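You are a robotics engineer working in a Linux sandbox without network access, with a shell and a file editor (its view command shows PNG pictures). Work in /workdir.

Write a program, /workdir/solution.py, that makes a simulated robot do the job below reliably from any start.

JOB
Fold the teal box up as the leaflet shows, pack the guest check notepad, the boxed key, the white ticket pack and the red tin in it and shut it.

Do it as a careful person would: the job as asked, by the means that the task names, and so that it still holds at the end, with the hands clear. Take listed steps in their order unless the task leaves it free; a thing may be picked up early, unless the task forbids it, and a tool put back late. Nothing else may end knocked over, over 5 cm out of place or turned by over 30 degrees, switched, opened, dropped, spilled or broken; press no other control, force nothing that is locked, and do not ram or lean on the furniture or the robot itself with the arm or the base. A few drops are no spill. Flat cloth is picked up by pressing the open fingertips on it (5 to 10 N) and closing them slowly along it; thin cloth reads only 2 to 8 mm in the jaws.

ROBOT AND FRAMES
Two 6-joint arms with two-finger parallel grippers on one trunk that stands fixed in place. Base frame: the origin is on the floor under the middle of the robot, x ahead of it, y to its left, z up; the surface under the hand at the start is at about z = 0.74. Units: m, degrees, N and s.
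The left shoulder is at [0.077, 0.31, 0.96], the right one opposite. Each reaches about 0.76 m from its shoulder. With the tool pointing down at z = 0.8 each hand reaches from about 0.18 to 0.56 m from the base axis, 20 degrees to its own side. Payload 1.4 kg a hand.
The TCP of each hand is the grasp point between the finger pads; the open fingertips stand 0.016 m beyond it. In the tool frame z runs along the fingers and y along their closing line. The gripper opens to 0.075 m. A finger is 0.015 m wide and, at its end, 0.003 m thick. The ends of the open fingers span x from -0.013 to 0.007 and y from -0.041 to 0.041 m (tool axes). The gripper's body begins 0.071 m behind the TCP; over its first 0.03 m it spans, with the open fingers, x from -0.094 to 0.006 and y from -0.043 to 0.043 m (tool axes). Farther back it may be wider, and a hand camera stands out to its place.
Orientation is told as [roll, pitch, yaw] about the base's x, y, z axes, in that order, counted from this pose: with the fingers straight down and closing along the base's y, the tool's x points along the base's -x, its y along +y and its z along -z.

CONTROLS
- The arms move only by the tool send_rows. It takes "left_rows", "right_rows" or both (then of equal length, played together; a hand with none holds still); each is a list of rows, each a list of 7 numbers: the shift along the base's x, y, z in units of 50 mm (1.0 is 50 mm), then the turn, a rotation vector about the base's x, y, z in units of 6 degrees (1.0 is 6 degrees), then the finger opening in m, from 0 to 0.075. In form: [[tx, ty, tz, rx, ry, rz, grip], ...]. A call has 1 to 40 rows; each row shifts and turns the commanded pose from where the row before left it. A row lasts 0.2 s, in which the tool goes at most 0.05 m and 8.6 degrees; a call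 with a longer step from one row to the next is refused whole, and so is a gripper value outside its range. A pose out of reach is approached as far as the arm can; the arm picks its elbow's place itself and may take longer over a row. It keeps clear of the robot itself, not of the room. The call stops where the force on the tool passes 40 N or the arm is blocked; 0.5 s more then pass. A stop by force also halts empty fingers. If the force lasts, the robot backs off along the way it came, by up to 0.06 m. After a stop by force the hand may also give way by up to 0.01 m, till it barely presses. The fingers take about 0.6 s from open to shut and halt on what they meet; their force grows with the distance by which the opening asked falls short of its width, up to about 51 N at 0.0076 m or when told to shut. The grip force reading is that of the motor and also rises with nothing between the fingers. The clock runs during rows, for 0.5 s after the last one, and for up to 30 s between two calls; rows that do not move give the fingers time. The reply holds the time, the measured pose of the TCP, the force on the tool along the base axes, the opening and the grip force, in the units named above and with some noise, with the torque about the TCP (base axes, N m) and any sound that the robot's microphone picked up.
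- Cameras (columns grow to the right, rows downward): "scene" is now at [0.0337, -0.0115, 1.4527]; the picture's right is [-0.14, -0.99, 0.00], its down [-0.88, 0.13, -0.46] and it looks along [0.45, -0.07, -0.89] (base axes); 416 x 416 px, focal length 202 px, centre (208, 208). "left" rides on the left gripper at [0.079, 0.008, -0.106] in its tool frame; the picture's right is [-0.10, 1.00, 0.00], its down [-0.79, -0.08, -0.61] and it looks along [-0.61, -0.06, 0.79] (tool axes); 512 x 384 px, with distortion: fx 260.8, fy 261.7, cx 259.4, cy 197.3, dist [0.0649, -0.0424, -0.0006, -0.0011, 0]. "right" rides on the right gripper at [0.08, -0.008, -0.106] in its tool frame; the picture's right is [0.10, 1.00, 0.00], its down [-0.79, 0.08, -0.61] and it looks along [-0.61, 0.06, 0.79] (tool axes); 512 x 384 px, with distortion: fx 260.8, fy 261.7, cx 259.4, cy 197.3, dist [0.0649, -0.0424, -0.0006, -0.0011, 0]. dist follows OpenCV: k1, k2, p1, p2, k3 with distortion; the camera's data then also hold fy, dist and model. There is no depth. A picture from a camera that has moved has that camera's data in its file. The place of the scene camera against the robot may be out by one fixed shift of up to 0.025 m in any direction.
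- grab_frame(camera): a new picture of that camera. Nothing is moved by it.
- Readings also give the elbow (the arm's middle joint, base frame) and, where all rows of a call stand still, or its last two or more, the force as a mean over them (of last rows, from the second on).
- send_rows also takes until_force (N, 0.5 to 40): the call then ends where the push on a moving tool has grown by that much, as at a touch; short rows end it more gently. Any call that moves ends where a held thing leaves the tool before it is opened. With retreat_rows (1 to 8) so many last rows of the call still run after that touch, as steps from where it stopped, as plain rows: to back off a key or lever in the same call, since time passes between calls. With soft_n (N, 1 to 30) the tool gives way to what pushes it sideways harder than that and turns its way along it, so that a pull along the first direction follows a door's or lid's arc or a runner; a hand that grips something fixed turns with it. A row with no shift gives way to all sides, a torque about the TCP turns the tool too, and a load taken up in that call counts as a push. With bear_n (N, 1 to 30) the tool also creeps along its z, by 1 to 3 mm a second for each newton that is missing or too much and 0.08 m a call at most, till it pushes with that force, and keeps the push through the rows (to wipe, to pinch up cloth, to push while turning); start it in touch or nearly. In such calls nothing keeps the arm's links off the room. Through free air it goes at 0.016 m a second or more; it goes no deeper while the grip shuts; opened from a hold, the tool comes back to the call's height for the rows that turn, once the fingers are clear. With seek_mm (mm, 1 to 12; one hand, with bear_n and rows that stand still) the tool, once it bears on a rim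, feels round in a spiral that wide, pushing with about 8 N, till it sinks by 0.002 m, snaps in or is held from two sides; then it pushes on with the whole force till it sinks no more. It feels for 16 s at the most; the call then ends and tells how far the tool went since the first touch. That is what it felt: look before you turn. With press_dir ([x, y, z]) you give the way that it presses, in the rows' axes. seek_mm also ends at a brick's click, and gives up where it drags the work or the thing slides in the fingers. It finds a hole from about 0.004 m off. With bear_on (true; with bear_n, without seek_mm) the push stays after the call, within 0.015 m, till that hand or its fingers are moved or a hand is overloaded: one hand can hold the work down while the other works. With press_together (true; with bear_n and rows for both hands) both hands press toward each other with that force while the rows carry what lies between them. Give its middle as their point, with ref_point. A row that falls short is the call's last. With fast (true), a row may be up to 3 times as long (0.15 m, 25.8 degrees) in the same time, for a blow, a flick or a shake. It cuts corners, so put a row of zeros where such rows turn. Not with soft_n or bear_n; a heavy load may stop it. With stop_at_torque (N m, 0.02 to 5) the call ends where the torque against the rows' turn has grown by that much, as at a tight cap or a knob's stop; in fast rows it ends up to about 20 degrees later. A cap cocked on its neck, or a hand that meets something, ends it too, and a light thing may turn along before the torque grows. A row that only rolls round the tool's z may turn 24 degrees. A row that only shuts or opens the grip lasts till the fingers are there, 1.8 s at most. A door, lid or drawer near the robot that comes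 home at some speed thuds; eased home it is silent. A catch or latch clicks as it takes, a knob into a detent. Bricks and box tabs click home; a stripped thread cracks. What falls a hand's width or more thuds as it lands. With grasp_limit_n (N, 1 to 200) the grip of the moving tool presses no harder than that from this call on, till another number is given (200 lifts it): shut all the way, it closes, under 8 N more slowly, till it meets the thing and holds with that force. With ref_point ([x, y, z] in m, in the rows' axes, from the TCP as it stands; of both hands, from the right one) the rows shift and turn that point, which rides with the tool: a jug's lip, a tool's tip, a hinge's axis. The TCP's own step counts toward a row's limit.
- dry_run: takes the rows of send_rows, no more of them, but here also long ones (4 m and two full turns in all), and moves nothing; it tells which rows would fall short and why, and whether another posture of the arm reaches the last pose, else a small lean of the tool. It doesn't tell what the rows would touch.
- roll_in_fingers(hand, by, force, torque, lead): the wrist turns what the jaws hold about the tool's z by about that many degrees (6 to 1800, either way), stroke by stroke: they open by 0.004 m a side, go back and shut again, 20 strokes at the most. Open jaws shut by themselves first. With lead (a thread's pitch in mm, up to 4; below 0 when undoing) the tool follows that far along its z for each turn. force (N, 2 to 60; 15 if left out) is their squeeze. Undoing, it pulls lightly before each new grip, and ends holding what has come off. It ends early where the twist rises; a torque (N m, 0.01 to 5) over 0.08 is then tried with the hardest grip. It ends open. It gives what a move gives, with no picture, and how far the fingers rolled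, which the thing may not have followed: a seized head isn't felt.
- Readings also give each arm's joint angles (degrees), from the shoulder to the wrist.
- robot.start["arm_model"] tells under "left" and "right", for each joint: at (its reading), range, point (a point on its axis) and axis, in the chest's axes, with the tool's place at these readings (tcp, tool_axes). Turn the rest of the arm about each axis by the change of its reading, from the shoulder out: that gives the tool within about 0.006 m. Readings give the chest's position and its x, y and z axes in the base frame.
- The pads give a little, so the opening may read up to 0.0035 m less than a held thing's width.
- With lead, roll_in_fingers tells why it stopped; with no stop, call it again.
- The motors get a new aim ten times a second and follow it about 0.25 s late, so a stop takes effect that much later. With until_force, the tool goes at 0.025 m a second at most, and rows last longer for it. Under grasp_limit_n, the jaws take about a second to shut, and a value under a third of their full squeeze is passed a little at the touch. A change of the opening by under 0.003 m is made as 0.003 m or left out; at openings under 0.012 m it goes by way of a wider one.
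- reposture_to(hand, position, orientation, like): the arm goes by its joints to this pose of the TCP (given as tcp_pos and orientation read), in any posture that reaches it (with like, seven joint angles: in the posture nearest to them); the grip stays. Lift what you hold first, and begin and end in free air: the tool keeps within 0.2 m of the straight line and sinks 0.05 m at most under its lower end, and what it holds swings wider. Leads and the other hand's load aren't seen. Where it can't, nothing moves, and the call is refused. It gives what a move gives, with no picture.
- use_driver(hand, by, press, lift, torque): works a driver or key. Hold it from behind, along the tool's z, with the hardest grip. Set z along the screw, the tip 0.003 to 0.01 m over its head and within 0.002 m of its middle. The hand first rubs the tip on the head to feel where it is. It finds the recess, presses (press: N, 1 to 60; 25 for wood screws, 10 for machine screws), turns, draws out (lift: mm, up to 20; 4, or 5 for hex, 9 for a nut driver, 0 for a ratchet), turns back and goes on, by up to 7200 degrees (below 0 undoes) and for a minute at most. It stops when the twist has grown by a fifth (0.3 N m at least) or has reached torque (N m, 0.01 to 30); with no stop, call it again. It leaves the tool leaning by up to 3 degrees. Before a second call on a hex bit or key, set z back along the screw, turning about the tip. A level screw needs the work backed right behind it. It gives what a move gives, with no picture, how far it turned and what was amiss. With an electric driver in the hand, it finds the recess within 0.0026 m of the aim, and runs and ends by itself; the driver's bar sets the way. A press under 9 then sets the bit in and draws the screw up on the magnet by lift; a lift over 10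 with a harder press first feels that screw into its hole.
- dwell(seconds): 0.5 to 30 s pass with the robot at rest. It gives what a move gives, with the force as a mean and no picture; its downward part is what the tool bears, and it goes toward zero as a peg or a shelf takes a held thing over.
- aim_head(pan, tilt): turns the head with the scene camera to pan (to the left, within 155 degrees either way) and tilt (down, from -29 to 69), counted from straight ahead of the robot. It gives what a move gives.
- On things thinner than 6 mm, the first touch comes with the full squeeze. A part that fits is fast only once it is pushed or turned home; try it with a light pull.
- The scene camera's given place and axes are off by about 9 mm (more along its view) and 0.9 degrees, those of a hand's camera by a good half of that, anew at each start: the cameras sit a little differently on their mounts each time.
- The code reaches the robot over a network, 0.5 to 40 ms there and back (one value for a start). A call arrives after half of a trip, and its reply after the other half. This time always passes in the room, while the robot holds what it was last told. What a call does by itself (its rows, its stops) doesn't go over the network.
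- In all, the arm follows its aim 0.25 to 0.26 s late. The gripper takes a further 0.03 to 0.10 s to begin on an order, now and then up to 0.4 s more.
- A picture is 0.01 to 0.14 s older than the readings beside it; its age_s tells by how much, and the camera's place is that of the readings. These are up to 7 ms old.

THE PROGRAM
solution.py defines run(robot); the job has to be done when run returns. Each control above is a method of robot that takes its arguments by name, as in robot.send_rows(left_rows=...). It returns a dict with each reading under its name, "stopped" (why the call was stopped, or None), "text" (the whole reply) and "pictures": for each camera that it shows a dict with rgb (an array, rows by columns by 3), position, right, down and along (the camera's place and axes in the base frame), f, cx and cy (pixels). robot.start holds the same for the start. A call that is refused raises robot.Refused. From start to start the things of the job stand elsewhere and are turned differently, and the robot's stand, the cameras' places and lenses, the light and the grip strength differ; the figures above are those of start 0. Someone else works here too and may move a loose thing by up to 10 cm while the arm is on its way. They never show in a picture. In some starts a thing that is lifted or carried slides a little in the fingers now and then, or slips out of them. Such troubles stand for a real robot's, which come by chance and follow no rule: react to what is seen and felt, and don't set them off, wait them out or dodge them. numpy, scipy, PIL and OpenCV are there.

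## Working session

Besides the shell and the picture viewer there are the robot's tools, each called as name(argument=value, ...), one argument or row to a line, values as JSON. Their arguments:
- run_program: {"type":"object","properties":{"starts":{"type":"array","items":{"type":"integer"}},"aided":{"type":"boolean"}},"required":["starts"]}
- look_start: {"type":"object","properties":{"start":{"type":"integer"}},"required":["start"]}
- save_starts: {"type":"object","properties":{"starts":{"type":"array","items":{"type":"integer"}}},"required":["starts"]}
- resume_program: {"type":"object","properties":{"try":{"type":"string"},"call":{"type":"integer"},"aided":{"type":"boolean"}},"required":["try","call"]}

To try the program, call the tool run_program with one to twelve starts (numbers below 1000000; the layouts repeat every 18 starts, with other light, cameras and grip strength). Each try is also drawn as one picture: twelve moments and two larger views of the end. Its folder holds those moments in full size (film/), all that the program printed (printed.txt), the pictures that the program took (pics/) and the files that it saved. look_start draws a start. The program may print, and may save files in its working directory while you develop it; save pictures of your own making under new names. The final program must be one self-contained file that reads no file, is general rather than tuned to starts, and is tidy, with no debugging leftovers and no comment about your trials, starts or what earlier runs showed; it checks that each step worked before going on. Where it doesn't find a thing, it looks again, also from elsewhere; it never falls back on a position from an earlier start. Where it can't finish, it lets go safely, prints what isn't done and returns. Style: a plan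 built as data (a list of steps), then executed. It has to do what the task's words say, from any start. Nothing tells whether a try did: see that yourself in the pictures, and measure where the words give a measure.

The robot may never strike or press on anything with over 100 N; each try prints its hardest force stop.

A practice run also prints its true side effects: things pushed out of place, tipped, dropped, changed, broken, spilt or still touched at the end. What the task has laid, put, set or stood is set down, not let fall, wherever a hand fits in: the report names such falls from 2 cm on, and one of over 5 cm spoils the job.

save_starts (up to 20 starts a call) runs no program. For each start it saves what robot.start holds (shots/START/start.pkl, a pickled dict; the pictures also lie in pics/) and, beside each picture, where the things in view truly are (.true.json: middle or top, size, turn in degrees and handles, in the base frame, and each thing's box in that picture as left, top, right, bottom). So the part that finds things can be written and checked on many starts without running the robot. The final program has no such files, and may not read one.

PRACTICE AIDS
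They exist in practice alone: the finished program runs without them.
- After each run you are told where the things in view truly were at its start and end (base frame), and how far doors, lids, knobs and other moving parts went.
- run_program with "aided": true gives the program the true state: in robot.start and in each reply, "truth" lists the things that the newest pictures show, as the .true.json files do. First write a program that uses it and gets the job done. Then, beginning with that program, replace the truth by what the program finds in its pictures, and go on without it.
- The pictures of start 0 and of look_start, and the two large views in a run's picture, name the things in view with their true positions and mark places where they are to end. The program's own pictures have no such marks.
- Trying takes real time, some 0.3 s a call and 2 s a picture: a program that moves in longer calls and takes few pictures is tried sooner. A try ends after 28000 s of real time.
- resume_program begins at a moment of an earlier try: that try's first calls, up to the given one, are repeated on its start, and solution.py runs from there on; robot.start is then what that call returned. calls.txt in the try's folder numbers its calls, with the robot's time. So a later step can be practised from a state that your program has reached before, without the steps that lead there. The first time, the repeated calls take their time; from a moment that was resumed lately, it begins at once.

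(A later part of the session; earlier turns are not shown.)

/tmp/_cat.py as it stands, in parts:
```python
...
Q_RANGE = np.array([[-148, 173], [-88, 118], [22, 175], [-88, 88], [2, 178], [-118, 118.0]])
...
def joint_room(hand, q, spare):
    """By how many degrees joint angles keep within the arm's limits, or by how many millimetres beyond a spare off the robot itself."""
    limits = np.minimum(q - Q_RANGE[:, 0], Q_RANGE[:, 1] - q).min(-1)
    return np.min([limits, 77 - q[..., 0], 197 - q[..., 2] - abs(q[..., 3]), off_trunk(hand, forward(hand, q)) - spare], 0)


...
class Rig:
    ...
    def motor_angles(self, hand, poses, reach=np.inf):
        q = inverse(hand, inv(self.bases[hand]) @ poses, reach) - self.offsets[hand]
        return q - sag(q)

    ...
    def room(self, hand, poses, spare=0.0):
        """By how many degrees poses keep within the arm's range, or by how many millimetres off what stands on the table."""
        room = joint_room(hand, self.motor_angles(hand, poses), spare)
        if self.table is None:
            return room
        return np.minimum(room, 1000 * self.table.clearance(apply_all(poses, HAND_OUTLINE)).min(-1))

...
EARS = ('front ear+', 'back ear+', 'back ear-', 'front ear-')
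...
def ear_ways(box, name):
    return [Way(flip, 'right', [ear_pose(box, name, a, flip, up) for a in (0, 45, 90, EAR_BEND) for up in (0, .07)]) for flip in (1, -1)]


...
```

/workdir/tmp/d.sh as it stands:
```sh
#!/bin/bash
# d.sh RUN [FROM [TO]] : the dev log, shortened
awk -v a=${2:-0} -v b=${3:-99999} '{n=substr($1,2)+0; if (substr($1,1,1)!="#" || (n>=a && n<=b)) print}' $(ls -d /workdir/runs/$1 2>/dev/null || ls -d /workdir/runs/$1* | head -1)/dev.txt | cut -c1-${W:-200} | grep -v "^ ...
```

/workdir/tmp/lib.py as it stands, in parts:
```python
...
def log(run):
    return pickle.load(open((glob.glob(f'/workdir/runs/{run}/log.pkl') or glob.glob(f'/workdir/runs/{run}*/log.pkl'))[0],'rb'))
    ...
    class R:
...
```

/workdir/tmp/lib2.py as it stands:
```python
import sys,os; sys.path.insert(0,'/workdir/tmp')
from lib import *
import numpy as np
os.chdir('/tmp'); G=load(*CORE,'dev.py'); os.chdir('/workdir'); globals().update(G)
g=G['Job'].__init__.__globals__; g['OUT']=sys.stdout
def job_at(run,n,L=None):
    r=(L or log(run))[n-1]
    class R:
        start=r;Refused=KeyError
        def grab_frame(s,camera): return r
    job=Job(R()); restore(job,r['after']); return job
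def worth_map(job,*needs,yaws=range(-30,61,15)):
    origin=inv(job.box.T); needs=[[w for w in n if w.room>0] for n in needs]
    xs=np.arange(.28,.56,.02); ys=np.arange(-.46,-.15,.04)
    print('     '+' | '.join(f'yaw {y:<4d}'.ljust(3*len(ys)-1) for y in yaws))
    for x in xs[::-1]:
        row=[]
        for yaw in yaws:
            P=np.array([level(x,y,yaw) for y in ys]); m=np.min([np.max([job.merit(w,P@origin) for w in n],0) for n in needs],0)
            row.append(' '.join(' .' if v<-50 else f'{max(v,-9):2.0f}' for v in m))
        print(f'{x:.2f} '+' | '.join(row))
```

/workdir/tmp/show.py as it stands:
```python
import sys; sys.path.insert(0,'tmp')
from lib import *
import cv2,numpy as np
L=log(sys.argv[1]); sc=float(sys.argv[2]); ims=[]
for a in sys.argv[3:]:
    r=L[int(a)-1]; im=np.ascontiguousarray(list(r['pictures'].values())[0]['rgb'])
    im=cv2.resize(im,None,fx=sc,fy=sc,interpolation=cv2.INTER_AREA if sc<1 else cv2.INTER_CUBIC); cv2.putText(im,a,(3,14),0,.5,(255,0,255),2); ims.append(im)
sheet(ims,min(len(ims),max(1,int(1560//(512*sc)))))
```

```bash
cd /workdir/tmp; cat > x.py <<'E'
from lib2 import *
job=job_at('071_start27',233); print(job.rig.table.front, job.box.angles, job.rig.offsets['right'])
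for n in EARS:
    print(n); worth_map(job,ear_ways(job.box,n),yaws=range(-30,46,15))
for w in ear_ways(job.box,'front ear+'):
    q=job.rig.motor_angles('right',w.poses); print(q.round(0), job.rig.room('right',w.poses).round(0), joint_room('right',q,0).round(0))
print(Q_RANGE.T)
E
python3 x.py; cd ..; python3 tmp/show.py 071_start27 1.5 232 243
```

```text
0.35 {'front': 0.0, 'top': 0.0, 'inner': 44, 'back': 0.0, 'lid': 0.0, 'flap': 0.0, 'side-': np.int64(86), 'wing-': 0.0, 'front ear-': 0.0, 'back ear-': 0.0, 'side+': np.int64(80), 'wing+': 0.0, 'front ear+': 0.0, 'back ear+': 0.0} [ 0.007  0.028 -0.043 -0.149  0.118  3.384]
front ear+
     yaw -30                 | yaw -15                 | yaw 0                   | yaw 15                  | yaw 30                  | yaw 45                 
0.56  .  .  .  .  .  .  .  . |  .  .  .  .  .  .  .  . |  .  .  .  .  .  .  .  . |  .  .  .  .  .  .  .  . |  .  .  .  .  .  .  .  . |  .  .  .  .  .  .  .  .
0.54  .  .  .  .  .  .  .  . |  .  .  .  .  .  .  .  . |  .  .  .  .  .  .  .  . |  .  .  .  .  .  .  .  . |  .  .  .  .  .  .  .  . |  .  .  .  .  .  .  .  .
0.52  .  .  .  .  .  .  .  . |  .  .  .  .  .  .  .  . |  .  .  .  .  .  .  .  . |  .  .  .  .  .  .  .  . |  .  .  .  .  .  .  .  . |  .  .  .  .  .  .  .  .
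0.50  .  .  .  .  .  .  .  . |  .  .  .  .  .  .  .  . |  .  .  .  .  .  .  .  . |  .  .  .  .  .  .  .  . |  .  .  .  .  .  .  .  . |  .  .  .  .  .  .  .  .
0.48  .  .  .  .  .  .  .  . |  .  .  .  .  .  .  .  . |  .  .  .  .  .  .  .  . |  .  .  .  .  .  .  .  . |  .  .  .  .  .  .  .  . |  .  .  .  .  .  .  .  .
0.46  .  .  .  .  .  .  .  . |  .  .  .  .  .  .  .  . |  .  .  .  .  .  .  .  . |  .  .  .  .  .  .  .  . |  .  .  .  .  .  .  .  . |  .  .  .  .  .  .  .  .
0.44  .  .  .  .  . -2  2  4 |  .  .  .  .  .  .  .  . |  .  .  .  .  .  .  .  . |  .  .  .  .  .  .  .  . |  .  .  .  .  .  .  .  . |  .  .  .  .  .  .  .  .
0.42  .  .  .  .  3  7 10 11 |  .  .  .  .  .  .  .  . |  .  .  .  .  .  .  .  . |  .  .  .  .  .  .  .  . |  .  .  .  .  .  .  .  . |  .  .  .  .  .  .  .  .
0.40  .  . -4  5 10 12 12 12 |  .  .  .  . -0  3  5  6 |  .  .  .  .  .  .  .  . |  .  .  .  .  .  .  .  . |  .  .  .  .  .  .  .  . |  .  .  .  .  .  .  .  .
0.38  .  .  5 11 12 12 12 12 |  .  . -3  4  8 10 11 12 |  .  .  . -2  2  3  4  3 |  .  .  .  . -3 -3  .  . |  .  .  .  .  .  .  .  . |  .  .  .  .  .  .  .  .
0.36  .  4 11 12 12 12 12 12 |  . -2  6 10 12 12 12 12 |  .  .  3  7  9 10 10 10 |  .  .  .  0  6  7  5  3 |  .  .  .  .  .  0  2 -3 |  .  .  .  .  .  .  .  .
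0.34  . 10 12 12 12 12 12 12 |  .  6 11 12 12 12 12 12 |  . -0  6 11 12 12 12 12 |  .  .  .  1  6 12 11 10 |  .  .  .  .  .  2  7  6 |  .  .  .  .  .  .  .  1
0.32  .  5 12 12 12 12 12 12 |  . 10 12 12 12 12 12 12 |  .  0  5 10 12 12 12 12 |  .  .  .  1  6 12 12 12 |  .  .  .  .  .  2  8 11 |  .  .  .  .  .  .  .  3
0.30  0  6 12 12 12 12 12 12 |  0  8 12 12 12 12 12 12 |  .  .  4  9 12 12 12 12 |  .  .  .  0  6 12 12 12 |  .  .  .  .  .  3  8 12 |  .  .  .  .  .  .  .  4
0.28 12 12 12 12 12 12 12 12 |  .  7 12 12 12 12 12 12 |  .  .  3  9 12 12 12 12 |  .  .  .  .  6 12 12 12 |  .  .  .  .  .  3  9 12 |  .  .  .  .  .  .  .  5
back ear+
     yaw -30                 | yaw -15                 | yaw 0                   | yaw 15                  | yaw 30                  | yaw 45                 
0.56  .  .  .  .  .  .  .  . |  .  .  .  .  .  .  .  . |  .  .  .  .  .  .  .  . |  .  .  .  .  .  .  .  . |  .  .  .  .  .  .  .  . |  .  .  .  .  .  .  .  .
0.54  .  .  .  .  .  .  .  . |  .  .  .  .  .  .  .  . |  .  .  .  .  .  .  .  . |  .  .  .  .  .  .  .  . |  .  .  .  .  .  .  .  . |  .  .  .  .  .  .  .  .
0.52  .  .  .  .  .  .  .  . |  .  .  .  .  .  .  .  . |  .  .  .  .  .  .  .  . |  .  .  .  .  .  .  .  . |  .  .  .  .  .  .  .  . |  .  .  .  .  .  .  .  .
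0.50  .  .  .  .  .  .  .  . |  .  .  .  .  .  .  .  . |  .  .  .  .  .  .  .  . |  .  .  .  .  .  .  .  . |  .  .  .  .  .  .  .  . |  .  .  .  .  .  .  .  .
0.48  .  .  .  .  .  .  .  . |  .  .  .  .  .  .  .  . |  .  .  .  .  .  .  .  . |  .  .  .  .  .  .  .  . |  .  .  .  .  .  .  .  . |  5  4  1  .  .  .  .  .
0.46  .  .  .  .  .  .  .  . |  .  .  .  .  .  .  .  . |  .  .  .  .  .  .  .  . |  .  .  .  .  .  .  .  . |  .  .  .  .  .  .  .  . |  7 12 10  6 -0  .  .  .
0.44  .  .  .  .  .  .  .  . |  .  .  .  .  .  .  .  . |  .  .  .  .  .  .  .  . |  .  .  .  .  .  .  .  . |  4  4  2 -2  .  .  .  . |  7 12 12 12  8  1  .  .
0.42  .  .  .  .  .  .  .  . |  .  .  .  .  .  .  .  . |  .  .  .  .  .  .  .  . |  .  .  .  .  .  .  .  . | 11 11 10  7  2  .  .  . |  6 12 12 12 12  9  0  .
0.40  .  .  .  .  .  .  .  . |  .  .  .  .  .  .  .  . |  .  .  .  .  .  .  .  . |  5  6  5  3 -0  .  .  . | 12 12 12 12  9  4  .  . |  6 12 12 12 12 12  8 -3
0.38  .  .  .  . -2  .  .  . |  .  .  . -2 -3  .  .  . |  0  3  4  3  1 -2  .  . | 12 12 11 10  8  3  .  . | 12 12 12 12 12 10  5  . |  6 12 12 12 12 12 12  5
0.36  . -3  3  6  2  .  .  . | -1  3  6  7  7  6  1  . |  9 10 10 10  9  7  2  . | 12 12 12 12 12 10  5 -3 | 12 12 12 12 12 12 10  3 |  6 12 12 12 12 12 12 10
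0.34  0  6 10  8  3  .  .  . |  7 10 11 12 12  7  2  . | 12 12 12 12 12 12 10  5 | 12 12 12 12 12 12 11  6 | 12 12 12 12 12 12 12  9 |  6 12 12 12 12 12 12 12
0.32  8 12 12  8  3  .  .  . | 12 12 12 12 12  7  2  . | 12 12 12 12 12 12 11  6 | 12 12 12 12 12 12 12 11 | 12 12 12 12 12 12 12 12 |  6 12 12 12 12 12 12 12
0.30 12 12 12  9  3  .  .  . | 12 12 12 12 12  6  1  . | 12 12 12 12 12 12 10  5 | 12 12 12 12 12 12 12 12 | 12 12 12 12 12 12 12 12 |  6 12 12 12 12 12 12 12
0.28 12 12 12  9  3  .  .  . | 12 12 12 12 12  6  0  . | 12 12 12 12 12 12  9  4 | 12 12 12 12 12 12 12 12 | 12 12 12 12 12 12 12 12 |  6 12 12 12 12 12 12 12
back ear-
     yaw -30                 | yaw -15                 | yaw 0                   | yaw 15                  | yaw 30                  | yaw 45                 
0.56  8  8  7  1  .  .  .  . | 12 12 12 12 11  9 -3  . | 12 12 12 12 12 12 12 10 |  2  9 12 12 12 12 12 12 |  .  .  .  .  7 12 12 12 |  .  .  .  .  .  .  .  4
0.54 11 11 11 10  8  .  .  . | 12 12 12 12 12 12  9 -6 | 12 12 12 12 12 12 12 12 |  1  8 12 12 12 12 12 12 |  .  .  .  0  8 12 12 12 |  .  .  .  .  .  .  .  5
0.52 12 12 12 12 11  9 -3  . | 12 12 12 12 12 12 12  9 | 12 12 12 12 12 12 12 12 |  1  8 12 12 12 12 12 12 |  .  .  .  1  8 12 12 12 |  .  .  .  .  .  .  0  7
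0.50 12 12 12 12 12 12  6  . | 12 12 12 12 12 12 12 11 | 12 12 12 12 12 12 12 12 |  0  8 12 12 12 12 12 12 |  .  .  .  1  9 12 12 12 |  .  .  .  .  .  .  2  9
0.48 12 12 12 12 12 12  8 -1 | 12 12 12 12 12 12 12 12 | 12 12 12 12 12 12 12 12 |  .  8 12 12 12 12 12 12 |  .  .  .  2 11 12 12 12 |  .  .  .  .  .  .  3 11
0.46 12 12 12 12 12 12  7  0 | 12 12 12 12 12 12 12 12 | 12 12 12 12 12 12 12 12 |  .  8 12 12 12 12 12 12 |  .  .  .  2 12 12 12 12 |  .  .  .  .  .  .  5 12
0.44 12 12 12 12 12 12  6  . | 12 12 12 12 12 12 12 12 | 12 12 12 12 12 12 12 12 |  .  8 12 12 12 12 12 12 |  .  .  .  3 12 12 12 12 |  .  .  .  .  .  .  7 11
0.42 12 12 12 12 12 11  4  . | 12 12 12 12 12 12 12 12 | 12 12 12 12 12 12 12 12 |  .  8 12 12 12 12 12 12 |  .  .  .  3  3  3  3  3 |  .  .  .  .  .  .  .  .
0.40 12 12 12 12 12 10  3  . | 12 12 12 12 12 12 12 12 | 12 12 12 12 12 12 12 12 |  .  8  9 11 11 11 11 11 |  .  .  .  .  .  .  .  . |  .  .  .  .  .  .  .  .
0.38 12 12 12 12 12  8  1  . | 12 12 12 12 12 12 12 11 | 11 12 12 12 12 12 12 12 |  .  .  .  .  .  .  .  . |  .  .  .  .  .  .  .  . |  .  .  .  .  .  .  .  .
0.36 12 12 12 12 12  7  .  . | 12 12 12 12 12 12 12  9 |  6  7  9 12 12 12 12 12 |  .  .  .  .  .  .  .  . |  .  .  .  .  .  .  .  . |  .  .  .  .  .  .  .  .
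0.34 12 12 12 12 12  5  .  . | 12 12 12 11 11 12 12  6 |  .  .  .  .  .  .  .  . |  .  .  .  .  .  .  .  . |  .  .  .  .  .  .  .  . |  .  .  .  .  .  .  .  .
0.32 12 11  8  8  9  3  .  . |  5  5  5  5  5  5  4  3 |  .  .  .  .  .  .  .  . |  .  .  .  .  .  .  .  . |  .  .  .  .  .  .  .  . |  .  .  .  .  .  .  .  .
0.30  3  3  3  2  3  0  .  . |  .  .  .  .  .  .  .  . |  .  .  .  .  .  .  .  . |  .  .  .  .  .  .  .  . |  .  .  .  .  .  .  .  . |  .  .  .  .  .  .  .  .
0.28  .  .  .  .  .  .  .  . |  .  .  .  .  .  .  .  . |  .  .  .  .  .  .  .  . |  .  .  .  .  .  .  .  . |  .  .  .  .  .  .  .  . |  .  .  .  .  .  .  .  .
front ear-
     yaw -30                 | yaw -15                 | yaw 0                   | yaw 15                  | yaw 30                  | yaw 45                 
0.56 12 12 12 12 12  6  .  . | 11 12 12 12 12 12 12 12 | -3 10 12 12 12 12 12 12 |  .  .  0  9 11 12 12 12 |  .  .  .  .  .  1  7  8 |  .  .  .  .  .  .  .  .
0.54 12 12 12 12 12  6  .  . | 12 12 12 12 12 12 12 12 |  3 12 12 12 12 12 12 12 |  . -1  9 12 12 12 12 12 |  .  .  . -4  8 10 11 11 |  .  .  .  .  .  .  .  .
0.52 12 12 12 12 12  6  .  . | 12 12 12 12 12 12 12 12 | 11 12 12 12 12 12 12 12 |  .  9 12 12 12 12 12 12 |  .  . -3  6 11 12 12 12 |  .  .  .  .  . -2  5  9
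0.50 12 12 12 12 12  7  .  . | 12 12 12 12 12 12 12 12 | 12 12 12 12 12 12 12 12 | -4 11 12 12 12 12 12 12 |  .  .  0  8 12 12 12 12 |  .  .  .  .  .  2  8 11
0.48 12 12 12 12 12  7  .  . | 12 12 12 12 12 12 12 12 | 12 12 12 12 12 12 12 12 |  . 12 12 12 12 12 12 12 |  .  .  1  8 12 12 12 12 |  .  .  .  .  .  3  9 12
0.46 12 12 12 12 12  8  .  . | 12 12 12 12 12 12 12 12 | 12 12 12 12 12 12 12 12 |  . 12 12 12 12 12 12 12 |  .  .  1  7 12 12 12 12 |  .  .  .  .  .  3 10 12
0.44 12 12 12 12 12  8  .  . | 12 12 12 12 12 12 12 12 | 12 12 12 12 12 12 12 12 |  5 11 12 12 12 12 12 12 |  .  .  .  6 12 12 12 12 |  .  .  .  .  .  3 10 12
0.42  4  4  4  4  4  4  .  . | 12 12 12 12 12 12 12 12 | 12 12 12 12 12 12 12 12 |  3  9 12 12 12 12 12 12 |  .  .  .  5 12 12 12 12 |  .  .  .  .  .  2 10 12
0.40  .  .  .  .  .  .  .  . | 12 12 12 12 12 11  8  8 | 12 12 12 12 12 12 12 12 |  1  7 12 12 12 12 12 12 |  .  .  .  4 12 12 12 12 |  .  .  .  .  .  2 10 12
0.38  .  .  .  .  .  .  .  . |  .  .  .  .  .  .  .  . | 12 12 12 12 12 12 12 12 |  .  5 12 12 12 12 12 12 |  .  .  .  3 11 12 12 12 |  .  .  .  .  .  2 10 12
0.36  .  .  .  .  .  .  .  . |  .  .  .  .  .  .  .  . | 12 12 12 12 12 12  9  7 |  .  3 11 12 12 12 12 12 |  .  .  .  1 10 12 12 12 |  .  .  .  .  .  1 11 12
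0.34  .  .  .  .  .  .  .  . |  .  .  .  .  .  .  .  . |  .  .  .  .  .  .  .  . |  .  0  9 12 11 11 12 12 |  .  .  .  .  9 12 12 12 |  .  .  .  .  .  1 11 12
0.32  .  .  .  .  .  .  .  . |  .  .  .  .  .  .  .  . |  .  .  .  .  .  .  .  . |  .  .  6  7  6  6  7  7 |  .  .  .  .  8  8  9 12 |  .  .  .  .  .  0 11 12
0.30  .  .  .  .  .  .  .  . |  .  .  .  .  .  .  .  . |  .  .  .  .  .  .  .  . |  .  .  .  .  .  .  .  . |  .  .  .  .  .  .  .  . |  .  .  .  .  .  .  4  4
0.28  .  .  .  .  .  .  .  . |  .  .  .  .  .  .  .  . |  .  .  .  .  .  .  .  . |  .  .  .  .  .  .  .  . |  .  .  .  .  .  .  .  . |  .  .  .  .  .  .  .  .
[[ -13.   75.   29.   86.   91. -102.]
 [ -13.   76.    2.  112.   91. -102.]
 [ -13.   79.   22.   89.   91.  -57.]
 [ -13.   76.    0.  114.   91.  -57.]
 [ -13.   83.   13.   94.   91.  -12.]
 [ -13.   76.   -1.  115.   91.  -12.]
 [ -14.   79.   22.   89.   92.   50.]
 [ -14.   76.   -0.  114.   91.   50.]] [  2. -24.  -1. -26.  -9. -27.  -1. -26.] [  2. -24.  -1. -26.  -9. -27.  -1. -26.]
[[ -21.   83.    6.  100.   93.   70.]
 [ -21.   76.   -7.  121.   93.   70.]
 [ -21.   58.   60.   71.   93.  115.]
 [ -20.   60.   42.   88.   93.  116.]
 [ -15.   50.   76.   65.   92.  166.]
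 [ -15.   48.   62.   80.   92.  166.]
 [  -6.   59.   60.   71.   90. -122.]
 [  -6.   60.   42.   88.   90. -122.]] [-16. -33.   3.  -0. -48. -48.  -4.  -4.] [-16. -33.   3.  -0. -48. -48.  -4.  -4.]
[[-148.  -88.   22.  -88.    2. -118.]
 [ 173.  118.  175.   88.  178.  118.]]
```

View /workdir/tmp/a.png

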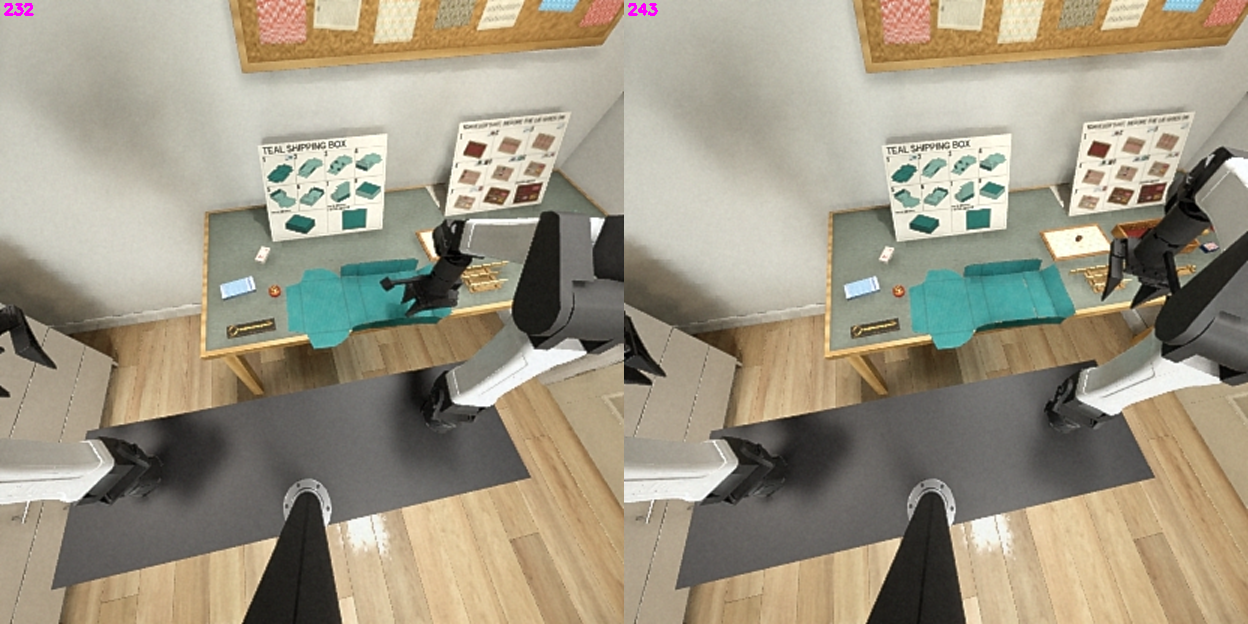

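```bash
cd /workdir; W=175 tmp/d.sh 071_start33 215 330 | grep -vE "planted|pry|climbed|held|pinned|swept"; W=200 tmp/d.sh 071_start33 | grep -E "!|FAIL"; W=200 tmp/d.sh 071_start23 | grep -E "!|FAIL"
```

```text
#215   spot boxed key scene (0.309,0.126,62) 1.66 true (0.313,0.127,63) z 0.740
#215  carry boxed key left 0 cost 0.0 room 99 merit 13.0 (0.309,0.126,62) -> (0.485,0.215,-30)
#217   spot boxed key left (0.312,0.122,62) 1.42 true (0.313,0.127,63) z 0.740
#227   spot boxed key left (0.482,0.215,150) 1.46 true (0.487,0.211,-30) z 0.740
#229   see (0.414,-0.180,-25) shares [0.85]  err [-1 -1 -1] 
#229  slide right side- along 0.000 slant 0 flip 1 cost 0.0 room 99 (0.414,-0.180,-25) -> (0.380,-0.200,5)
#232   see right (0.414,-0.179,-24) shares [0.78]  err [-1 -1  0] 
#241   see right (0.384,-0.198,5) shares [0.81]  err [-1  1 -1] 
#241  arrange fold_ears (0.384,-0.198,5) worth 6.1 best 2.3 (0.380,-0.200,5) gain -3.9
#241  choose the lid left  cost 1.0 room 99 merit 11.0
#244  choose the front ear+ right 1 cost 0.0 room 99 merit 11.6
#247   see right (0.385,-0.197,5) shares [0.63]  err [-1  0 -1] 
#252    side+ front ear+ [-16  35 -16  35] lean -4.2 gap 1.0 50.8 F [1 0 1] 0.01 side-:87 front ear-:-4 back ear-:-4 front ear+:152 back ear+:-6 (0.386,-0.197,6)
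#255  choose the back ear+ right 1 cost 0.0 room 99 merit 4.7
#258   see right (0.384,-0.196,5) shares [0.67]  err [-2  2 -1] 
#263    side+ back ear+ [-17  34 -18  34] lean 175.9 gap 1.3 51.3 F [-1  0  0] 0.01 side-:87 front ear-:-4 back ear-:-4 back ear+:148 (0.386,-0.197,6)
#266  choose the back ear- right -1 cost 0.0 room 99 merit 12.0
#269   see right (0.382,-0.196,5) shares [0.75]  err [-3  2 -1] 
#270   ! stop ['fold_ear', 'fold_ears', 'carry_out'] stopped in row 3 (left hand): the force on the tool passed its limit at 40 N (the readings are from after the  []
#272 FAILED the back ear- is not between the fingers
#279   see (0.384,-0.197,5) shares [0.75]  err [-2  0 -1] 
#279  choose the lid left  cost 1.0 room 99 merit 11.0
#282  choose the back ear- right -1 cost 0.0 room 99 merit 12.0
#285   see right (0.384,-0.198,5) shares [0.72]  err [-4  2 -1] 
#286   ! stop ['fold_ear', 'fold_ears', 'carry_out'] stopped in row 3 (left hand): the force on the tool passed its limit at 40 N (the readings are from after the  []
#288 FAILED the back ear- is not between the fingers
#295   see (0.387,-0.199,5) shares [0.75]  err [-1  0  0] 
#295  choose the lid left  cost 1.0 room 99 merit 11.0
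#298  choose the back ear- right -1 cost 0.0 room 99 merit 12.0
#301   see right (0.388,-0.200,5) shares [0.74]  err [-4  1  0] 
#302   ! stop ['fold_ear', 'fold_ears', 'carry_out'] stopped in row 3 (left hand): the force on the tool passed its limit at 40 N (the readings are from after the  []
#304 FAILED the back ear- is not between the fingers
#311   see (0.390,-0.202,5) shares [0.76]  err [-2  0  0] 
#311  choose the lid left  cost 0.0 room 99 merit 12.0
#314  choose the back ear- right -1 cost 0.0 room 99 merit 12.0
#317   see right (0.387,-0.202,5) shares [0.8]  err [-5  0  0] 
#322    side- back ear- [-10  37 -11  37] lean 170.1 gap 1.0 50.8 F [0 0 2] -0.02 front ear-:-4 back ear-:153 (0.392,-0.202,5)
#325  choose the front ear- right -1 cost 0.0 room 99 merit 12.0
#328   see right (0.389,-0.202,4) shares [0.67]  err [-3  0 -1] back ear-:91>90/153
#270   ! stop ['fold_ear', 'fold_ears', 'carry_out'] stopped in row 3 (left hand): the force on the tool passed its limit at 40 N (the readings are from after the  []
#272 FAILED the back ear- is not between the fingers
#286   ! stop ['fold_ear', 'fold_ears', 'carry_out'] stopped in row 3 (left hand): the force on the tool passed its limit at 40 N (the readings are from after the  []
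#288 FAILED the back ear- is not between the fingers
#302   ! stop ['fold_ear', 'fold_ears', 'carry_out'] stopped in row 3 (left hand): the force on the tool passed its limit at 40 N (the readings are from after the  []
#304 FAILED the back ear- is not between the fingers
#645   ! stop ['travel', 'fly', 'approach']  ['right hand out of reach, approached as far as the arm can: row 27 (row 27: joint 4 at its end (1 is at the shoulder); short by 0.012 m and 1.0 degrees']
#646 FAILED an arm did not get where it was sent
#710   ! stop ['travel', 'fly', 'set_down'] stopped in row 6 (left hand): the held thing left the tool; the commanded pose is now the measured one []
#816 FAILED the lid did not stay shut
#821 FAILED the box does not look as it should
#827 FAILED the box does not look as it should
#833 FAILED the box does not look as it should
#445   ! stop ['overbend', 'fold_panel', 'carry_out'] stopped in row 2 (right hand): the force on the tool passed its limit at 40 N (the readings are from after the []
#662   ! stop ['travel', 'fly', 'set_down'] stopped in row 5 (left hand): the held thing left the tool; the commanded pose is now the measured one []
```

```bash
cd /workdir; python3 tmp/show.py 071_start33 1.5 268 316; python3 - <<'E'
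import sys; sys.path.insert(0,'tmp')
from lib import *
L=log('071_start33')
for n in (243,267,270,271,283,286,315,318):
    r=L[n-1]; print(n,r['control'],[r[k] for k in ('left_tcp_pos','left_orientation','left_contact_force','right_tcp_pos','right_orientation','right_contact_force')], r['stopped'])
L=log('071_start23')
for n in range(440,448):
    r=L[n-1]; print(n,r['control'],[r[k] for k in ('right_tcp_pos','right_orientation','right_contact_force','right_finger_gap','right_grip_force')], r['stopped'])
E
W=200 tmp/d.sh 071_start23 430 460;  W=200 tmp/d.sh 071_start33 636 660
```

```text
243 send_rows [[0.3302, 0.0621, 0.7564], [26.6, -12.2, -105.5], [0.3, 0.6, 2.2], [0.2747, -0.2175, 0.8622], [3.8, 0.1, 90.4], [0.0, 0.0, -0.3]] None
267 send_rows [[0.3266, 0.065, 0.7531], [25.9, -11.9, -105.7], [-0.6, -0.4, 15.0], [0.2521, -0.1163, 0.8426], [-6.5, 0.5, 90.7], [-0.2, 0.2, -0.1]] None
270 send_rows [[0.3322, 0.0618, 0.758], [27.2, -12.7, -106.1], [0.0, 1.8, 0.8], [0.257, -0.1124, 0.8298], [-7.1, -0.5, 90.7], [-1.2, -1.3, 0.0]] stopped in row 3 (left hand): the force on the tool passed its limit at 40 N (the readings are from after the stop) (forearm on the other arm); the commanded pose is now the measured one
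271 reposture_to [[0.33, 0.0618, 0.7562], [26.8, -12.6, -106.1], [-0.6, 0.1, 0.0], [0.2571, -0.1125, 0.8299], [-7.1, -0.5, 90.7], [0.2, 0.5, 0.3]] None
283 send_rows [[0.3243, 0.0687, 0.753], [25.3, -11.0, -105.3], [-1.6, 1.2, 16.4], [0.2527, -0.1182, 0.8435], [-6.4, 0.2, 90.9], [-0.6, 0.5, -0.3]] None
286 send_rows [[0.3305, 0.0633, 0.7591], [27.3, -12.3, -106.1], [-0.1, -0.2, 0.3], [0.2601, -0.1119, 0.8325], [-7.2, -0.7, 91.2], [0.4, 0.3, -0.5]] stopped in row 3 (left hand): the force on the tool passed its limit at 40 N (the readings are from after the stop) (forearm on the other arm); the commanded pose is now the measured one
315 send_rows [[0.3277, 0.0643, 0.7459], [-29.4, -1.5, 47.7], [1.1, -1.2, 8.9], [0.2626, -0.1212, 0.8433], [-6.5, 0.2, 90.4], [0.7, -0.4, 0.1]] None
318 send_rows [[0.3277, 0.0643, 0.7459], [-29.4, -1.5, 47.7], [1.7, -1.1, 9.7], [0.2694, -0.1188, 0.7864], [-6.6, 0.1, 90.5], [-0.8, -0.4, 0.7]] None
440 send_rows [[0.368, -0.1637, 0.7916], [6.1, 2.6, -88.5], [0.3, 1.2, -0.1], 0.075, 0.0] None
441 send_rows [[0.372, -0.1649, 0.7737], [5.6, 2.5, -88.6], [-1.9, 0.3, 0.5], 0.075, 0.2] None
442 send_rows [[0.3741, -0.164, 0.766], [6.0, 2.6, -88.6], [-0.6, 0.5, 1.4], 0.075, 0.1] None
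443 send_rows [[0.3704, -0.1648, 0.7608], [5.4, 2.1, -88.4], [-1.1, -0.5, 21.4], 0.0749, 0.1] None
444 send_rows [[0.4032, -0.1647, 0.7503], [-29.9, -0.4, -87.5], [-16.0, -6.2, 22.5], 0.0352, 0.1] None
445 send_rows [[0.4136, -0.1581, 0.7561], [-28.2, 2.0, -85.4], [1.4, 2.5, 2.2], 0.0312, 0.0] stopped in row 2 (right hand): the force on the tool passed its limit at 40 N (the readings are from after the stop); the commanded pose is now the measured one
446 reposture_to [[0.4138, -0.1581, 0.7571], [-28.2, 2.2, -85.4], [0.8, 0.6, 0.6], 0.0314, 0.4] None
447 send_rows [[0.4178, -0.1605, 0.7477], [-27.8, 1.2, -86.5], [-15.6, -4.2, 22.9], 0.0243, 0.0] None
#434    wing- swept [-40  -2 -29   6] lean 36.4 gap 13.1 0.0 F [ 5  1 17] 0.24 wing-:159 (0.484,-0.377,6)
#436  choose the wing- right wing- along 0.215 slant 0 flip -1 cost 0.0 room 30 merit 8.5
#439   see right (0.490,-0.376,6) shares [0.8]  err [-2 -1  0] wing-:78>77/95
#439   gauge wing- 76 score 3 true 95
#443    wing- pinned [-33  -2  42  -1] lean 0.8 gap 74.9 0.1 F [ 1  0 21] 0.65 
#445   ! stop ['overbend', 'fold_panel', 'carry_out'] stopped in row 2 (right hand): the force on the tool passed its limit at 40 N (the readings are from after the []
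#452    wing- swept [-50  -2 -39   5] lean 33.7 gap 13.1 0.1 F [ 3  0 16] 0.10 wing-:146 (0.509,-0.370,5)
#454  choose the wing- right wing- along 0.215 slant -15 flip -1 cost 5.0 room 13 merit 6.4
#457   see right (0.508,-0.371,5) shares [0.82]  err [-3 -2  0] wing-:78>78/95
#457   gauge wing- 72 score 4 true 95
#457 STEP 9 fold up the second wing t=720
#457  arrange fold_panel (0.508,-0.371,5) worth -126.8 best 12.0 (0.495,-0.380,20) gain 138.4
#457  slide right side- along 0.000 slant 0 flip -1 cost 0.0 room 99 (0.508,-0.371,5) -> (0.495,-0.380,20)
#460   see right (0.510,-0.371,5) shares [0.66]  err [-1 -2  0] wing-:78>78/95
#643   spot guest check notepad left (0.335,0.113,148) 1.39 (0.442,-0.339,110) 0.53 true (0.337,0.113,-30) z 0.740
#643  carry guest check notepad right 0 cost 0.0 room 99 merit 10.5 (0.335,0.113,148) -> (0.411,-0.269,29)
#645   ! stop ['travel', 'fly', 'approach']  ['right hand out of reach, approached as far as the arm can: row 27 (row 27: joint 4 at its end (1 is at the shoulder); short by 0.012 m and 1.0 degrees']
#646 FAILED an arm did not get where it was sent
#648   see (0.428,-0.298,29) shares [0.61]  err [-3 -1 -1] wing-:85>88/93
#649   see (0.427,-0.297,29) shares [0.61]  err [-3 -1 -1] wing-:85>88/93
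#650   spot guest check notepad scene (0.339,0.115,150) 1.48 (0.520,-0.317,122) -0.07 true (0.337,0.113,-30) z 0.740
#650  carry guest check notepad right 0 cost 0.0 room 99 merit 10.2 (0.339,0.115,150) -> (0.411,-0.269,29)
#652   spot guest check notepad right (0.333,0.114,150) 1.48 (0.426,-0.356,-8) 0.25 true (0.337,0.113,-30) z 0.740
#659   see right (0.427,-0.293,29) shares [0.51]  err [-1  3 -1] wing-:85>86/93
```

View /workdir/tmp/a.png

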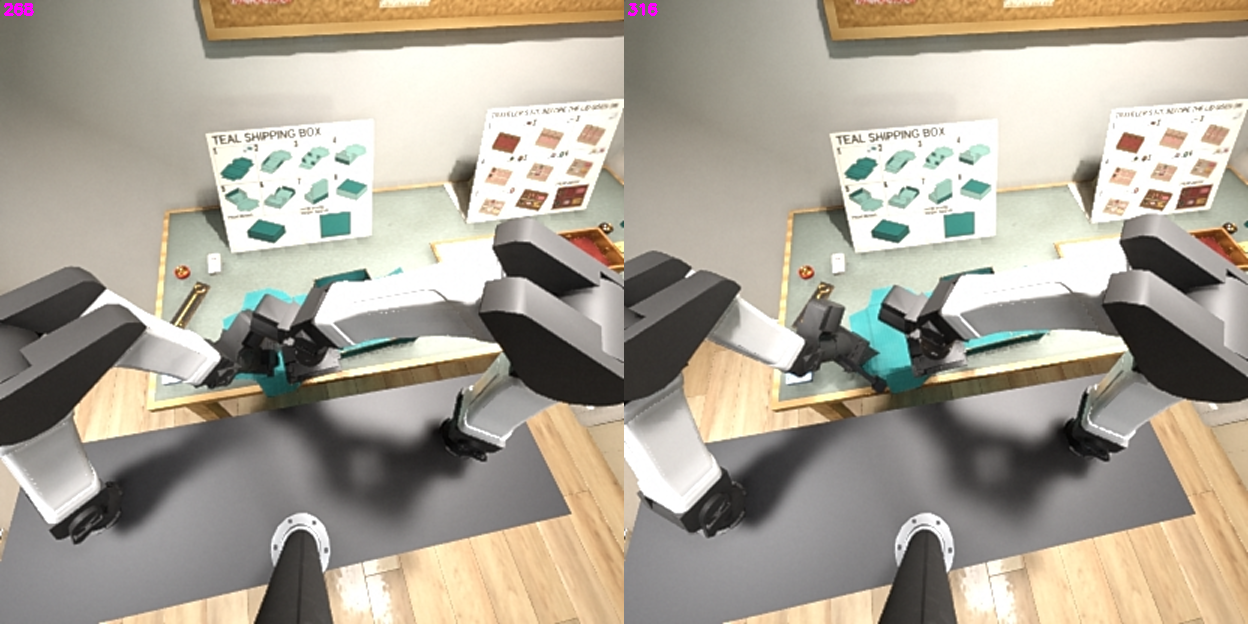

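```bash
cd /workdir; for s in 20 23 25 27 30 33; do echo == $s; grep -E "swept|gauge (side|wing)" runs/071_start$s/dev.txt | sed -E 's/ +/ /g; s/\(.*//' | cut -c1-130 | paste - - ; done; python3 - <<'E'
import sys; sys.path.insert(0,'tmp')
from lib import *
L=log('071_start33')
for n in (644,645,646,651):
    r=L[n-1]; print(n,r['control'],[r[k] for k in ('right_tcp_pos','right_orientation','right_joint angles')], len(r['args'].get('right_rows',[])), r['text'][:400] if n==645 else '')
E
```

```text
== 20
#129 side+ swept [-39 1 -26 10] lean 38.3 gap 15.6 3.0 F [ 1 -1 8] -0.18 side+:146 front ear+:-12 back ear+:-12 	#134 gauge side+ 86 score 44 true 87
#203 side- swept [-37 2 -22 14] lean 39.3 gap 19.2 1.8 F [ 0 0 12] -0.13 side-:146 front ear-:-18 back ear-:-18 	#208 gauge side- 88 score 28 true 87
#453 wing- swept [-32 2 -23 9] lean 38.8 gap 11.8 6.8 F [ 0 1 12] -0.23 wing-:156 	#458 gauge wing- 78 score 10 true 94
#470 wing- swept [-32 2 -23 9] lean 38.9 gap 11.8 5.3 F [-1 0 11] -0.21 wing-:158 	#475 gauge wing- 78 score 10 true 94
#534 wing+ swept [-35 0 -26 7] lean 37.6 gap 11.8 1.8 F [0 0 9] -0.13 wing-:94 wing+:152 	#539 gauge wing+ 90 score 4 true 91
== 23
#112 side- swept [-39 -2 -27 8] lean 37.9 gap 15.6 3.0 F [2 0 8] -0.14 side-:146 front ear-:-10 back ear-:-11 	#117 gauge side- 82 score 32 true 87
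#185 side+ swept [-34 -1 -22 9] lean 38.9 gap 15.4 2.4 F [ 2 0 16] -0.18 side+:148 front ear+:-25 back ear+:-25 	#190 gauge side+ 80 score 10 true 88
#434 wing- swept [-40 -2 -29 6] lean 36.4 gap 13.1 0.0 F [ 5 1 17] 0.24 wing-:159 	#439 gauge wing- 76 score 3 true 95
#452 wing- swept [-50 -2 -39 5] lean 33.7 gap 13.1 0.1 F [ 3 0 16] 0.10 wing-:146 	#457 gauge wing- 72 score 4 true 95
#564 wing+ swept [-36 -2 -26 5] lean 37.4 gap 11.6 4.1 F [ 0 -1 10] -0.11 wing-:94 wing+:151 	#569 gauge wing+ 90 score 21 true 90
== 25
#143 side+ swept [-40 2 -27 12] lean 38.6 gap 15.6 3.0 F [1 1 8] -0.18 side+:146 front ear+:-11 back ear+:-12 	#148 gauge side+ 90 score 31 true 87
#232 side- swept [-33 0 -17 14] lean 40.1 gap 20.8 0.0 F [ 2 1 10] -0.09 side-:135 side+:85 	#237 gauge side- 82 score 2 true 80
#512 wing- swept [-28 1 -19 8] lean 38.9 gap 11.7 0.6 F [ 2 1 10] -0.12 wing-:152 	#517 gauge wing- 80 score 15 true 91
#578 wing+ swept [-37 1 -28 8] lean 37.2 gap 12.2 8.1 F [ 2 0 11] -0.29 wing-:90 wing+:154 	#583 gauge wing+ 90 score 18 true 92
== 27
#86 side- swept [-34 1 -22 11] lean 38.8 gap 15.6 2.2 F [ 1 2 16] -0.20 side-:146 front ear-:-20 back ear-:-20 	#91 gauge side- 86 score 11 true 87
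#171 side+ swept [-42 -1 -22 16] lean 38.7 gap 26.4 0.0 F [2 1 9] -0.03 front ear-:-6 back ear-:-6 side+:133 	#176 gauge side+ 80 score 20 true 78
== 30
#139 side+ swept [-42 -1 -29 8] lean 37.7 gap 15.4 3.5 F [ 2 0 11] -0.22 side+:146 front ear+:-19 back ear+:-19 	#144 gauge side+ 86 score 44 true 87
#230 side- swept [-30 1 -19 10] lean 40.1 gap 13.7 4.0 F [ 2 1 12] -0.20 side-:146 front ear-:-18 back ear-:-18 front ear+:-5 back	#235 gauge side- 78 score 10 true 86
#247 side- swept [-30 2 -21 10] lean 40.1 gap 11.5 4.3 F [ 1 0 11] -0.23 side-:150 front ear-:-21 back ear-:-18 front ear+:-5 back	#252 gauge side- 78 score 4 true 89
#481 wing- swept [-29 1 -19 9] lean 39.0 gap 12.9 0.1 F [ 2 0 13] -0.05 wing-:142 	#486 gauge wing- 82 score 2 true 81
#498 wing- swept [-29 1 -20 8] lean 38.6 gap 11.5 7.3 F [ 1 0 12] -0.22 wing-:152 	#503 gauge wing- 90 score 12 true 91
#562 wing+ swept [-34 0 -25 7] lean 38.0 gap 11.5 11.1 F [ 2 0 13] -0.30 wing+:158 	#567 gauge wing+ 90 score 19 true 94
== 33
#114 side+ swept [-40 0 -25 12] lean 38.3 gap 19.2 1.2 F [ 2 -1 14] -0.18 side+:146 front ear+:-20 back ear+:-20 	#119 gauge side+ 86 score 37 true 87
#175 side- swept [-31 1 -19 10] lean 39.5 gap 15.6 3.4 F [ 1 -2 11] -0.14 side-:146 back ear-:-18 front ear+:-6 back ear+:-6 	#180 gauge side- 80 score 19 true 87
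#464 wing- swept [-35 0 -25 8] lean 37.8 gap 12.2 8.0 F [-1 -1 19] -0.19 wing-:157 back ear+:87 	#469 gauge wing- 86 score 3 true 94
#542 wing+ swept [-35 0 -26 7] lean 37.1 gap 11.7 11.4 F [ 2 0 11] -0.34 wing-:93 wing+:154 back ear+:86 	#547 gauge wing+ 90 score 24 true 92
644 send_rows [[0.2502, -0.4461, 1.0001], [2.3, 3.4, -34.4], [-38.2, 5.9, 0.0, 94.6, 83.1, 88.0, -3.8]] 0 
645 send_rows [[0.3426, 0.0449, 0.9762], [-2.1, -2.3, 136.5], [55.5, 41.9, 0.0, 47.9, 87.8, 88.0, -80.9]] 36 clock: 994.7
left_tcp_pos: [0.2342, 0.4513, 0.993]
left_orientation: [0.1, 2.8, 28.3]
left_contact_force: [-0.1, 1.0, 0.4]
left_wrist_torque: [0.02, 0.0, 0.03]
left_finger_gap: 0.0624
left_grip_force: 0.0
left_joint angles: [-38.5, 2.8, 0.0, 99.3, 80.6, 90.6, -10.2]
left_elbow: [0.0861, 0.3212, 1.2242]
right_tcp_pos: [0.3426, 0.0449, 0.9762]
right_orientation: [-2.1, -2.3, 136.5]
right_contact_for
646 reposture_to [[0.3429, 0.0448, 0.9764], [-2.2, -2.4, 136.5], [55.5, 41.9, 0.0, 47.7, 87.8, 88.0, -80.9]] 0 
651 send_rows [[0.3403, 0.0978, 0.8164], [2.3, -1.6, 145.2], [59.4, 59.6, 0.0, 52.3, 70.2, 88.3, -85.9]] 37 
```

```bash
cd /workdir; python3 - <<'E'
import sys,glob,os; sys.path.insert(0,'tmp')
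from lib import *
import numpy as np
L=log('071_start33')
r=L[644]; print([l for l in r['text'].split('\n') if 'reach' in l or 'row' in l]); print(r['clock']-L[643]['clock']); R=np.array(r['args']['right_rows']); print(np.round(np.array(L[643]['right_tcp_pos'])+np.cumsum(R[:,:3],0)*.05,3)[22:])
E
grep -h "out of reach" runs/06[5-9]*/dev.txt runs/07*/dev.txt | cut -c1-220 | head -20; cat src/kin.py | sed -n 60,141p
```

```text
['right hand out of reach, approached as far as the arm can: row 27 (row 27: joint 4 at its end (1 is at the shoulder); short by 0.012 m and 1.0 degrees)']
6.100000000000023
[[ 0.352 -0.085  0.999]
 [ 0.349 -0.048  0.996]
 [ 0.346 -0.013  0.99 ]
 [ 0.343  0.02   0.983]
 [ 0.342  0.052  0.973]
 [ 0.343  0.081  0.96 ]
 [ 0.348  0.105  0.944]
 [ 0.358  0.128  0.926]
 [ 0.348  0.112  0.908]
 [ 0.339  0.096  0.89 ]
 [ 0.339  0.096  0.853]
 [ 0.339  0.096  0.816]
 [ 0.339  0.096  0.816]
 [ 0.339  0.096  0.816]]
#196   ! stop ['plant', 'pry2', 'main']  ["right hand out of reach, approached as far as the arm can: row 3 (row 3: the arm would meet the robot's body; short by 0.022 m and 4.0 degrees)"]
#196   ! stop ['plant', 'pry2', 'main']  ["right hand out of reach, approached as far as the arm can: row 3 (row 3: the arm would meet the robot's body; short by 0.012 m and 3.0 degrees)"]
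#204   ! stop ['travel', 'hover', 'main']  ["right hand out of reach, approached as far as the arm can: row 1 (row 1: the arm would meet the robot's body; short by 0.029 m and 0.0 degrees)"]
#213   ! stop ['pry2', 'main', 'run']  ["right hand out of reach, approached as far as the arm can: row 1 (row 1: the arm would meet the robot's body; short by 0.007 m and 1.0 degrees)"]
#230   ! stop ['let_go', 'carry_out', 'steps']  ['right hand out of reach, approached as far as the arm can: row 5 (row 5: joint 4 at its end (1 is at the shoulder); short by 0.006 m and 0.0 degrees)']
#645   ! stop ['travel', 'fly', 'approach']  ['right hand out of reach, approached as far as the arm can: row 27 (row 27: joint 4 at its end (1 is at the shoulder); short by 0.012 m and 1.0 degrees']
    return np.degrees(Rot.from_matrix(B[:3, :3] @ A[:3, :3].T).as_rotvec())


def blend(A, B, s):
    R = Rot.from_rotvec(np.radians(turn_between(A, B)) * s).as_matrix() @ A[:3, :3]
    return frame(R, A[:3, 3] + s * (B[:3, 3] - A[:3, 3]))


def axes(z, x):
    """Tool axes with the fingers along z and the camera side toward x."""
    z = unit(z)
    x = unit(np.asarray(x, float) - z * np.dot(x, z))
    return np.column_stack([x, np.cross(z, x), z])


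# Arm geometry with the joints, counted from the elbow-square posture, at zero.
UPPER, FORE, WRIST, TCP_FROM_WRIST = 0.264, np.array([0.245, 0.06]), 0.074, np.array([0.044, 0, 0.1663])
REACH = .5145
Q_ZERO = np.array([0, 0, 90, 90, 90, 0.0])
Q_RANGE = np.array([[-148, 173], [-88, 118], [22, 175], [-88, 88], [2, 178], [-118, 118.0]])


def joint_lines(hand):
    s = SIDE[hand]
    points = np.array([[.06, .3 * s, .92], [.08, .3 * s, .96], [.08, .3 * s, 1.224],
                       [.325, .3 * s, 1.284], [.325, .3 * s, 1.21], [.325, .3 * s, 1.21]])
    return points, np.array([-s * EZ, EY, EY, EY, s * EX, s * EZ])


def link_frames(hand, q):
    T, out = np.eye(4), []
    for p, a, d in zip(*joint_lines(hand), np.asarray(q) - Q_ZERO):
        T = T @ about(a, p, d)
        out.append(T)
    return out


def forward(hand, q):
    """Tool poses for joint angles."""
    s = SIDE[hand]
    pan, upper, bend, wrist, roll, spin = np.moveaxis(np.radians(q - Q_ZERO), -1, 0)
    pan, fore, pitch = -s * pan, upper + bend, upper + bend + wrist
    r = .02 + UPPER * np.sin(upper) + FORE[0] * np.cos(fore) + FORE[1] * np.sin(fore) - WRIST * np.sin(pitch)
    z = .96 + UPPER * np.cos(upper) - FORE[0] * np.sin(fore) + FORE[1] * np.cos(fore) - WRIST * np.cos(pitch)
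    T = np.zeros((*np.shape(r), 4, 4)) + frame(DOWN)
    for (i, j), angle in (((0, 1), s * spin), ((1, 2), s * roll), ((2, 0), pitch), ((0, 1), pan)):
        cos, sin = np.cos(angle)[..., None], np.sin(angle)[..., None]
        T[..., i, :], T[..., j, :] = cos * T[..., i, :] - sin * T[..., j, :], sin * T[..., i, :] + cos * T[..., j, :]
    T[..., :3, 3] = np.stack([.06 + r * np.cos(pan), .3 * s + r * np.sin(pan), z], -1) + T[..., :3, :3] @ TCP_FROM_WRIST
    return T


def inverse(hand, T, reach=np.inf):
    """Joint angles for tool poses, in degrees, with the wrist drawn in to a reach from the shoulder.
    Beyond what the arm spans the elbow is given as more than straight."""
    s = SIDE[hand]
    x, y, z = np.moveaxis(T[..., :3, 3] - T[..., :3, :3] @ TCP_FROM_WRIST - [.06, .3 * s, .96], -1, 0)
    pan = np.arctan2(y, x)
    M = np.moveaxis(T[..., :3, :3] @ DOWN, (-2, -1), (0, 1))
    ahead, across = np.cos(pan) * M[0] + np.sin(pan) * M[1], np.cos(pan) * M[1] - np.sin(pan) * M[0]
    pitch, roll, spin = np.arctan2(ahead[2], M[2, 2]), -np.arcsin(np.clip(across[2], -1, 1)), np.arctan2(across[0], across[1])
    r, z = np.hypot(x, y) - 0.02 + WRIST * np.sin(pitch), z + WRIST * np.cos(pitch)
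    d, fore = np.minimum(np.hypot(r, z), reach), np.hypot(*FORE)
    upper = np.arctan2(r, z) - np.arccos(np.clip((UPPER ** 2 + d * d - fore ** 2) / (2 * UPPER * d), -1, 1))
    bend = np.arccos(np.clip((d * d - UPPER ** 2 - fore ** 2) / (2 * UPPER * fore), -1, 1)) - np.arctan2(*FORE)
    bend = bend - 10 * np.maximum(d - UPPER - fore, 0)
    return np.degrees(np.stack([-s * pan, upper, bend, pitch - upper - bend, s * roll, s * spin], -1)) + Q_ZERO


def sag(q):
    """By how many degrees the arm's weight bends its joints beyond what the motors read."""
    upper, _, pitch = np.moveaxis(np.radians(np.cumsum((q - Q_ZERO)[..., 1:4], -1)), -1, 0)
    return np.multiply.outer(np.sin(upper), [0, .84, 0, 0, 0, 0]) - np.multiply.outer(np.sin(pitch), [0, 0, 0, 1.1, 0, 0]) + [0, -.9, .5, 0, 0, 0]


def level(x, y, yaw):
    """A frame that lies on the table."""
    return frame(rot(EZ, yaw), [x, y, TABLE])


def yaw_of(T):
    return np.degrees(np.arctan2(T[1, 0], T[0, 0]))
```

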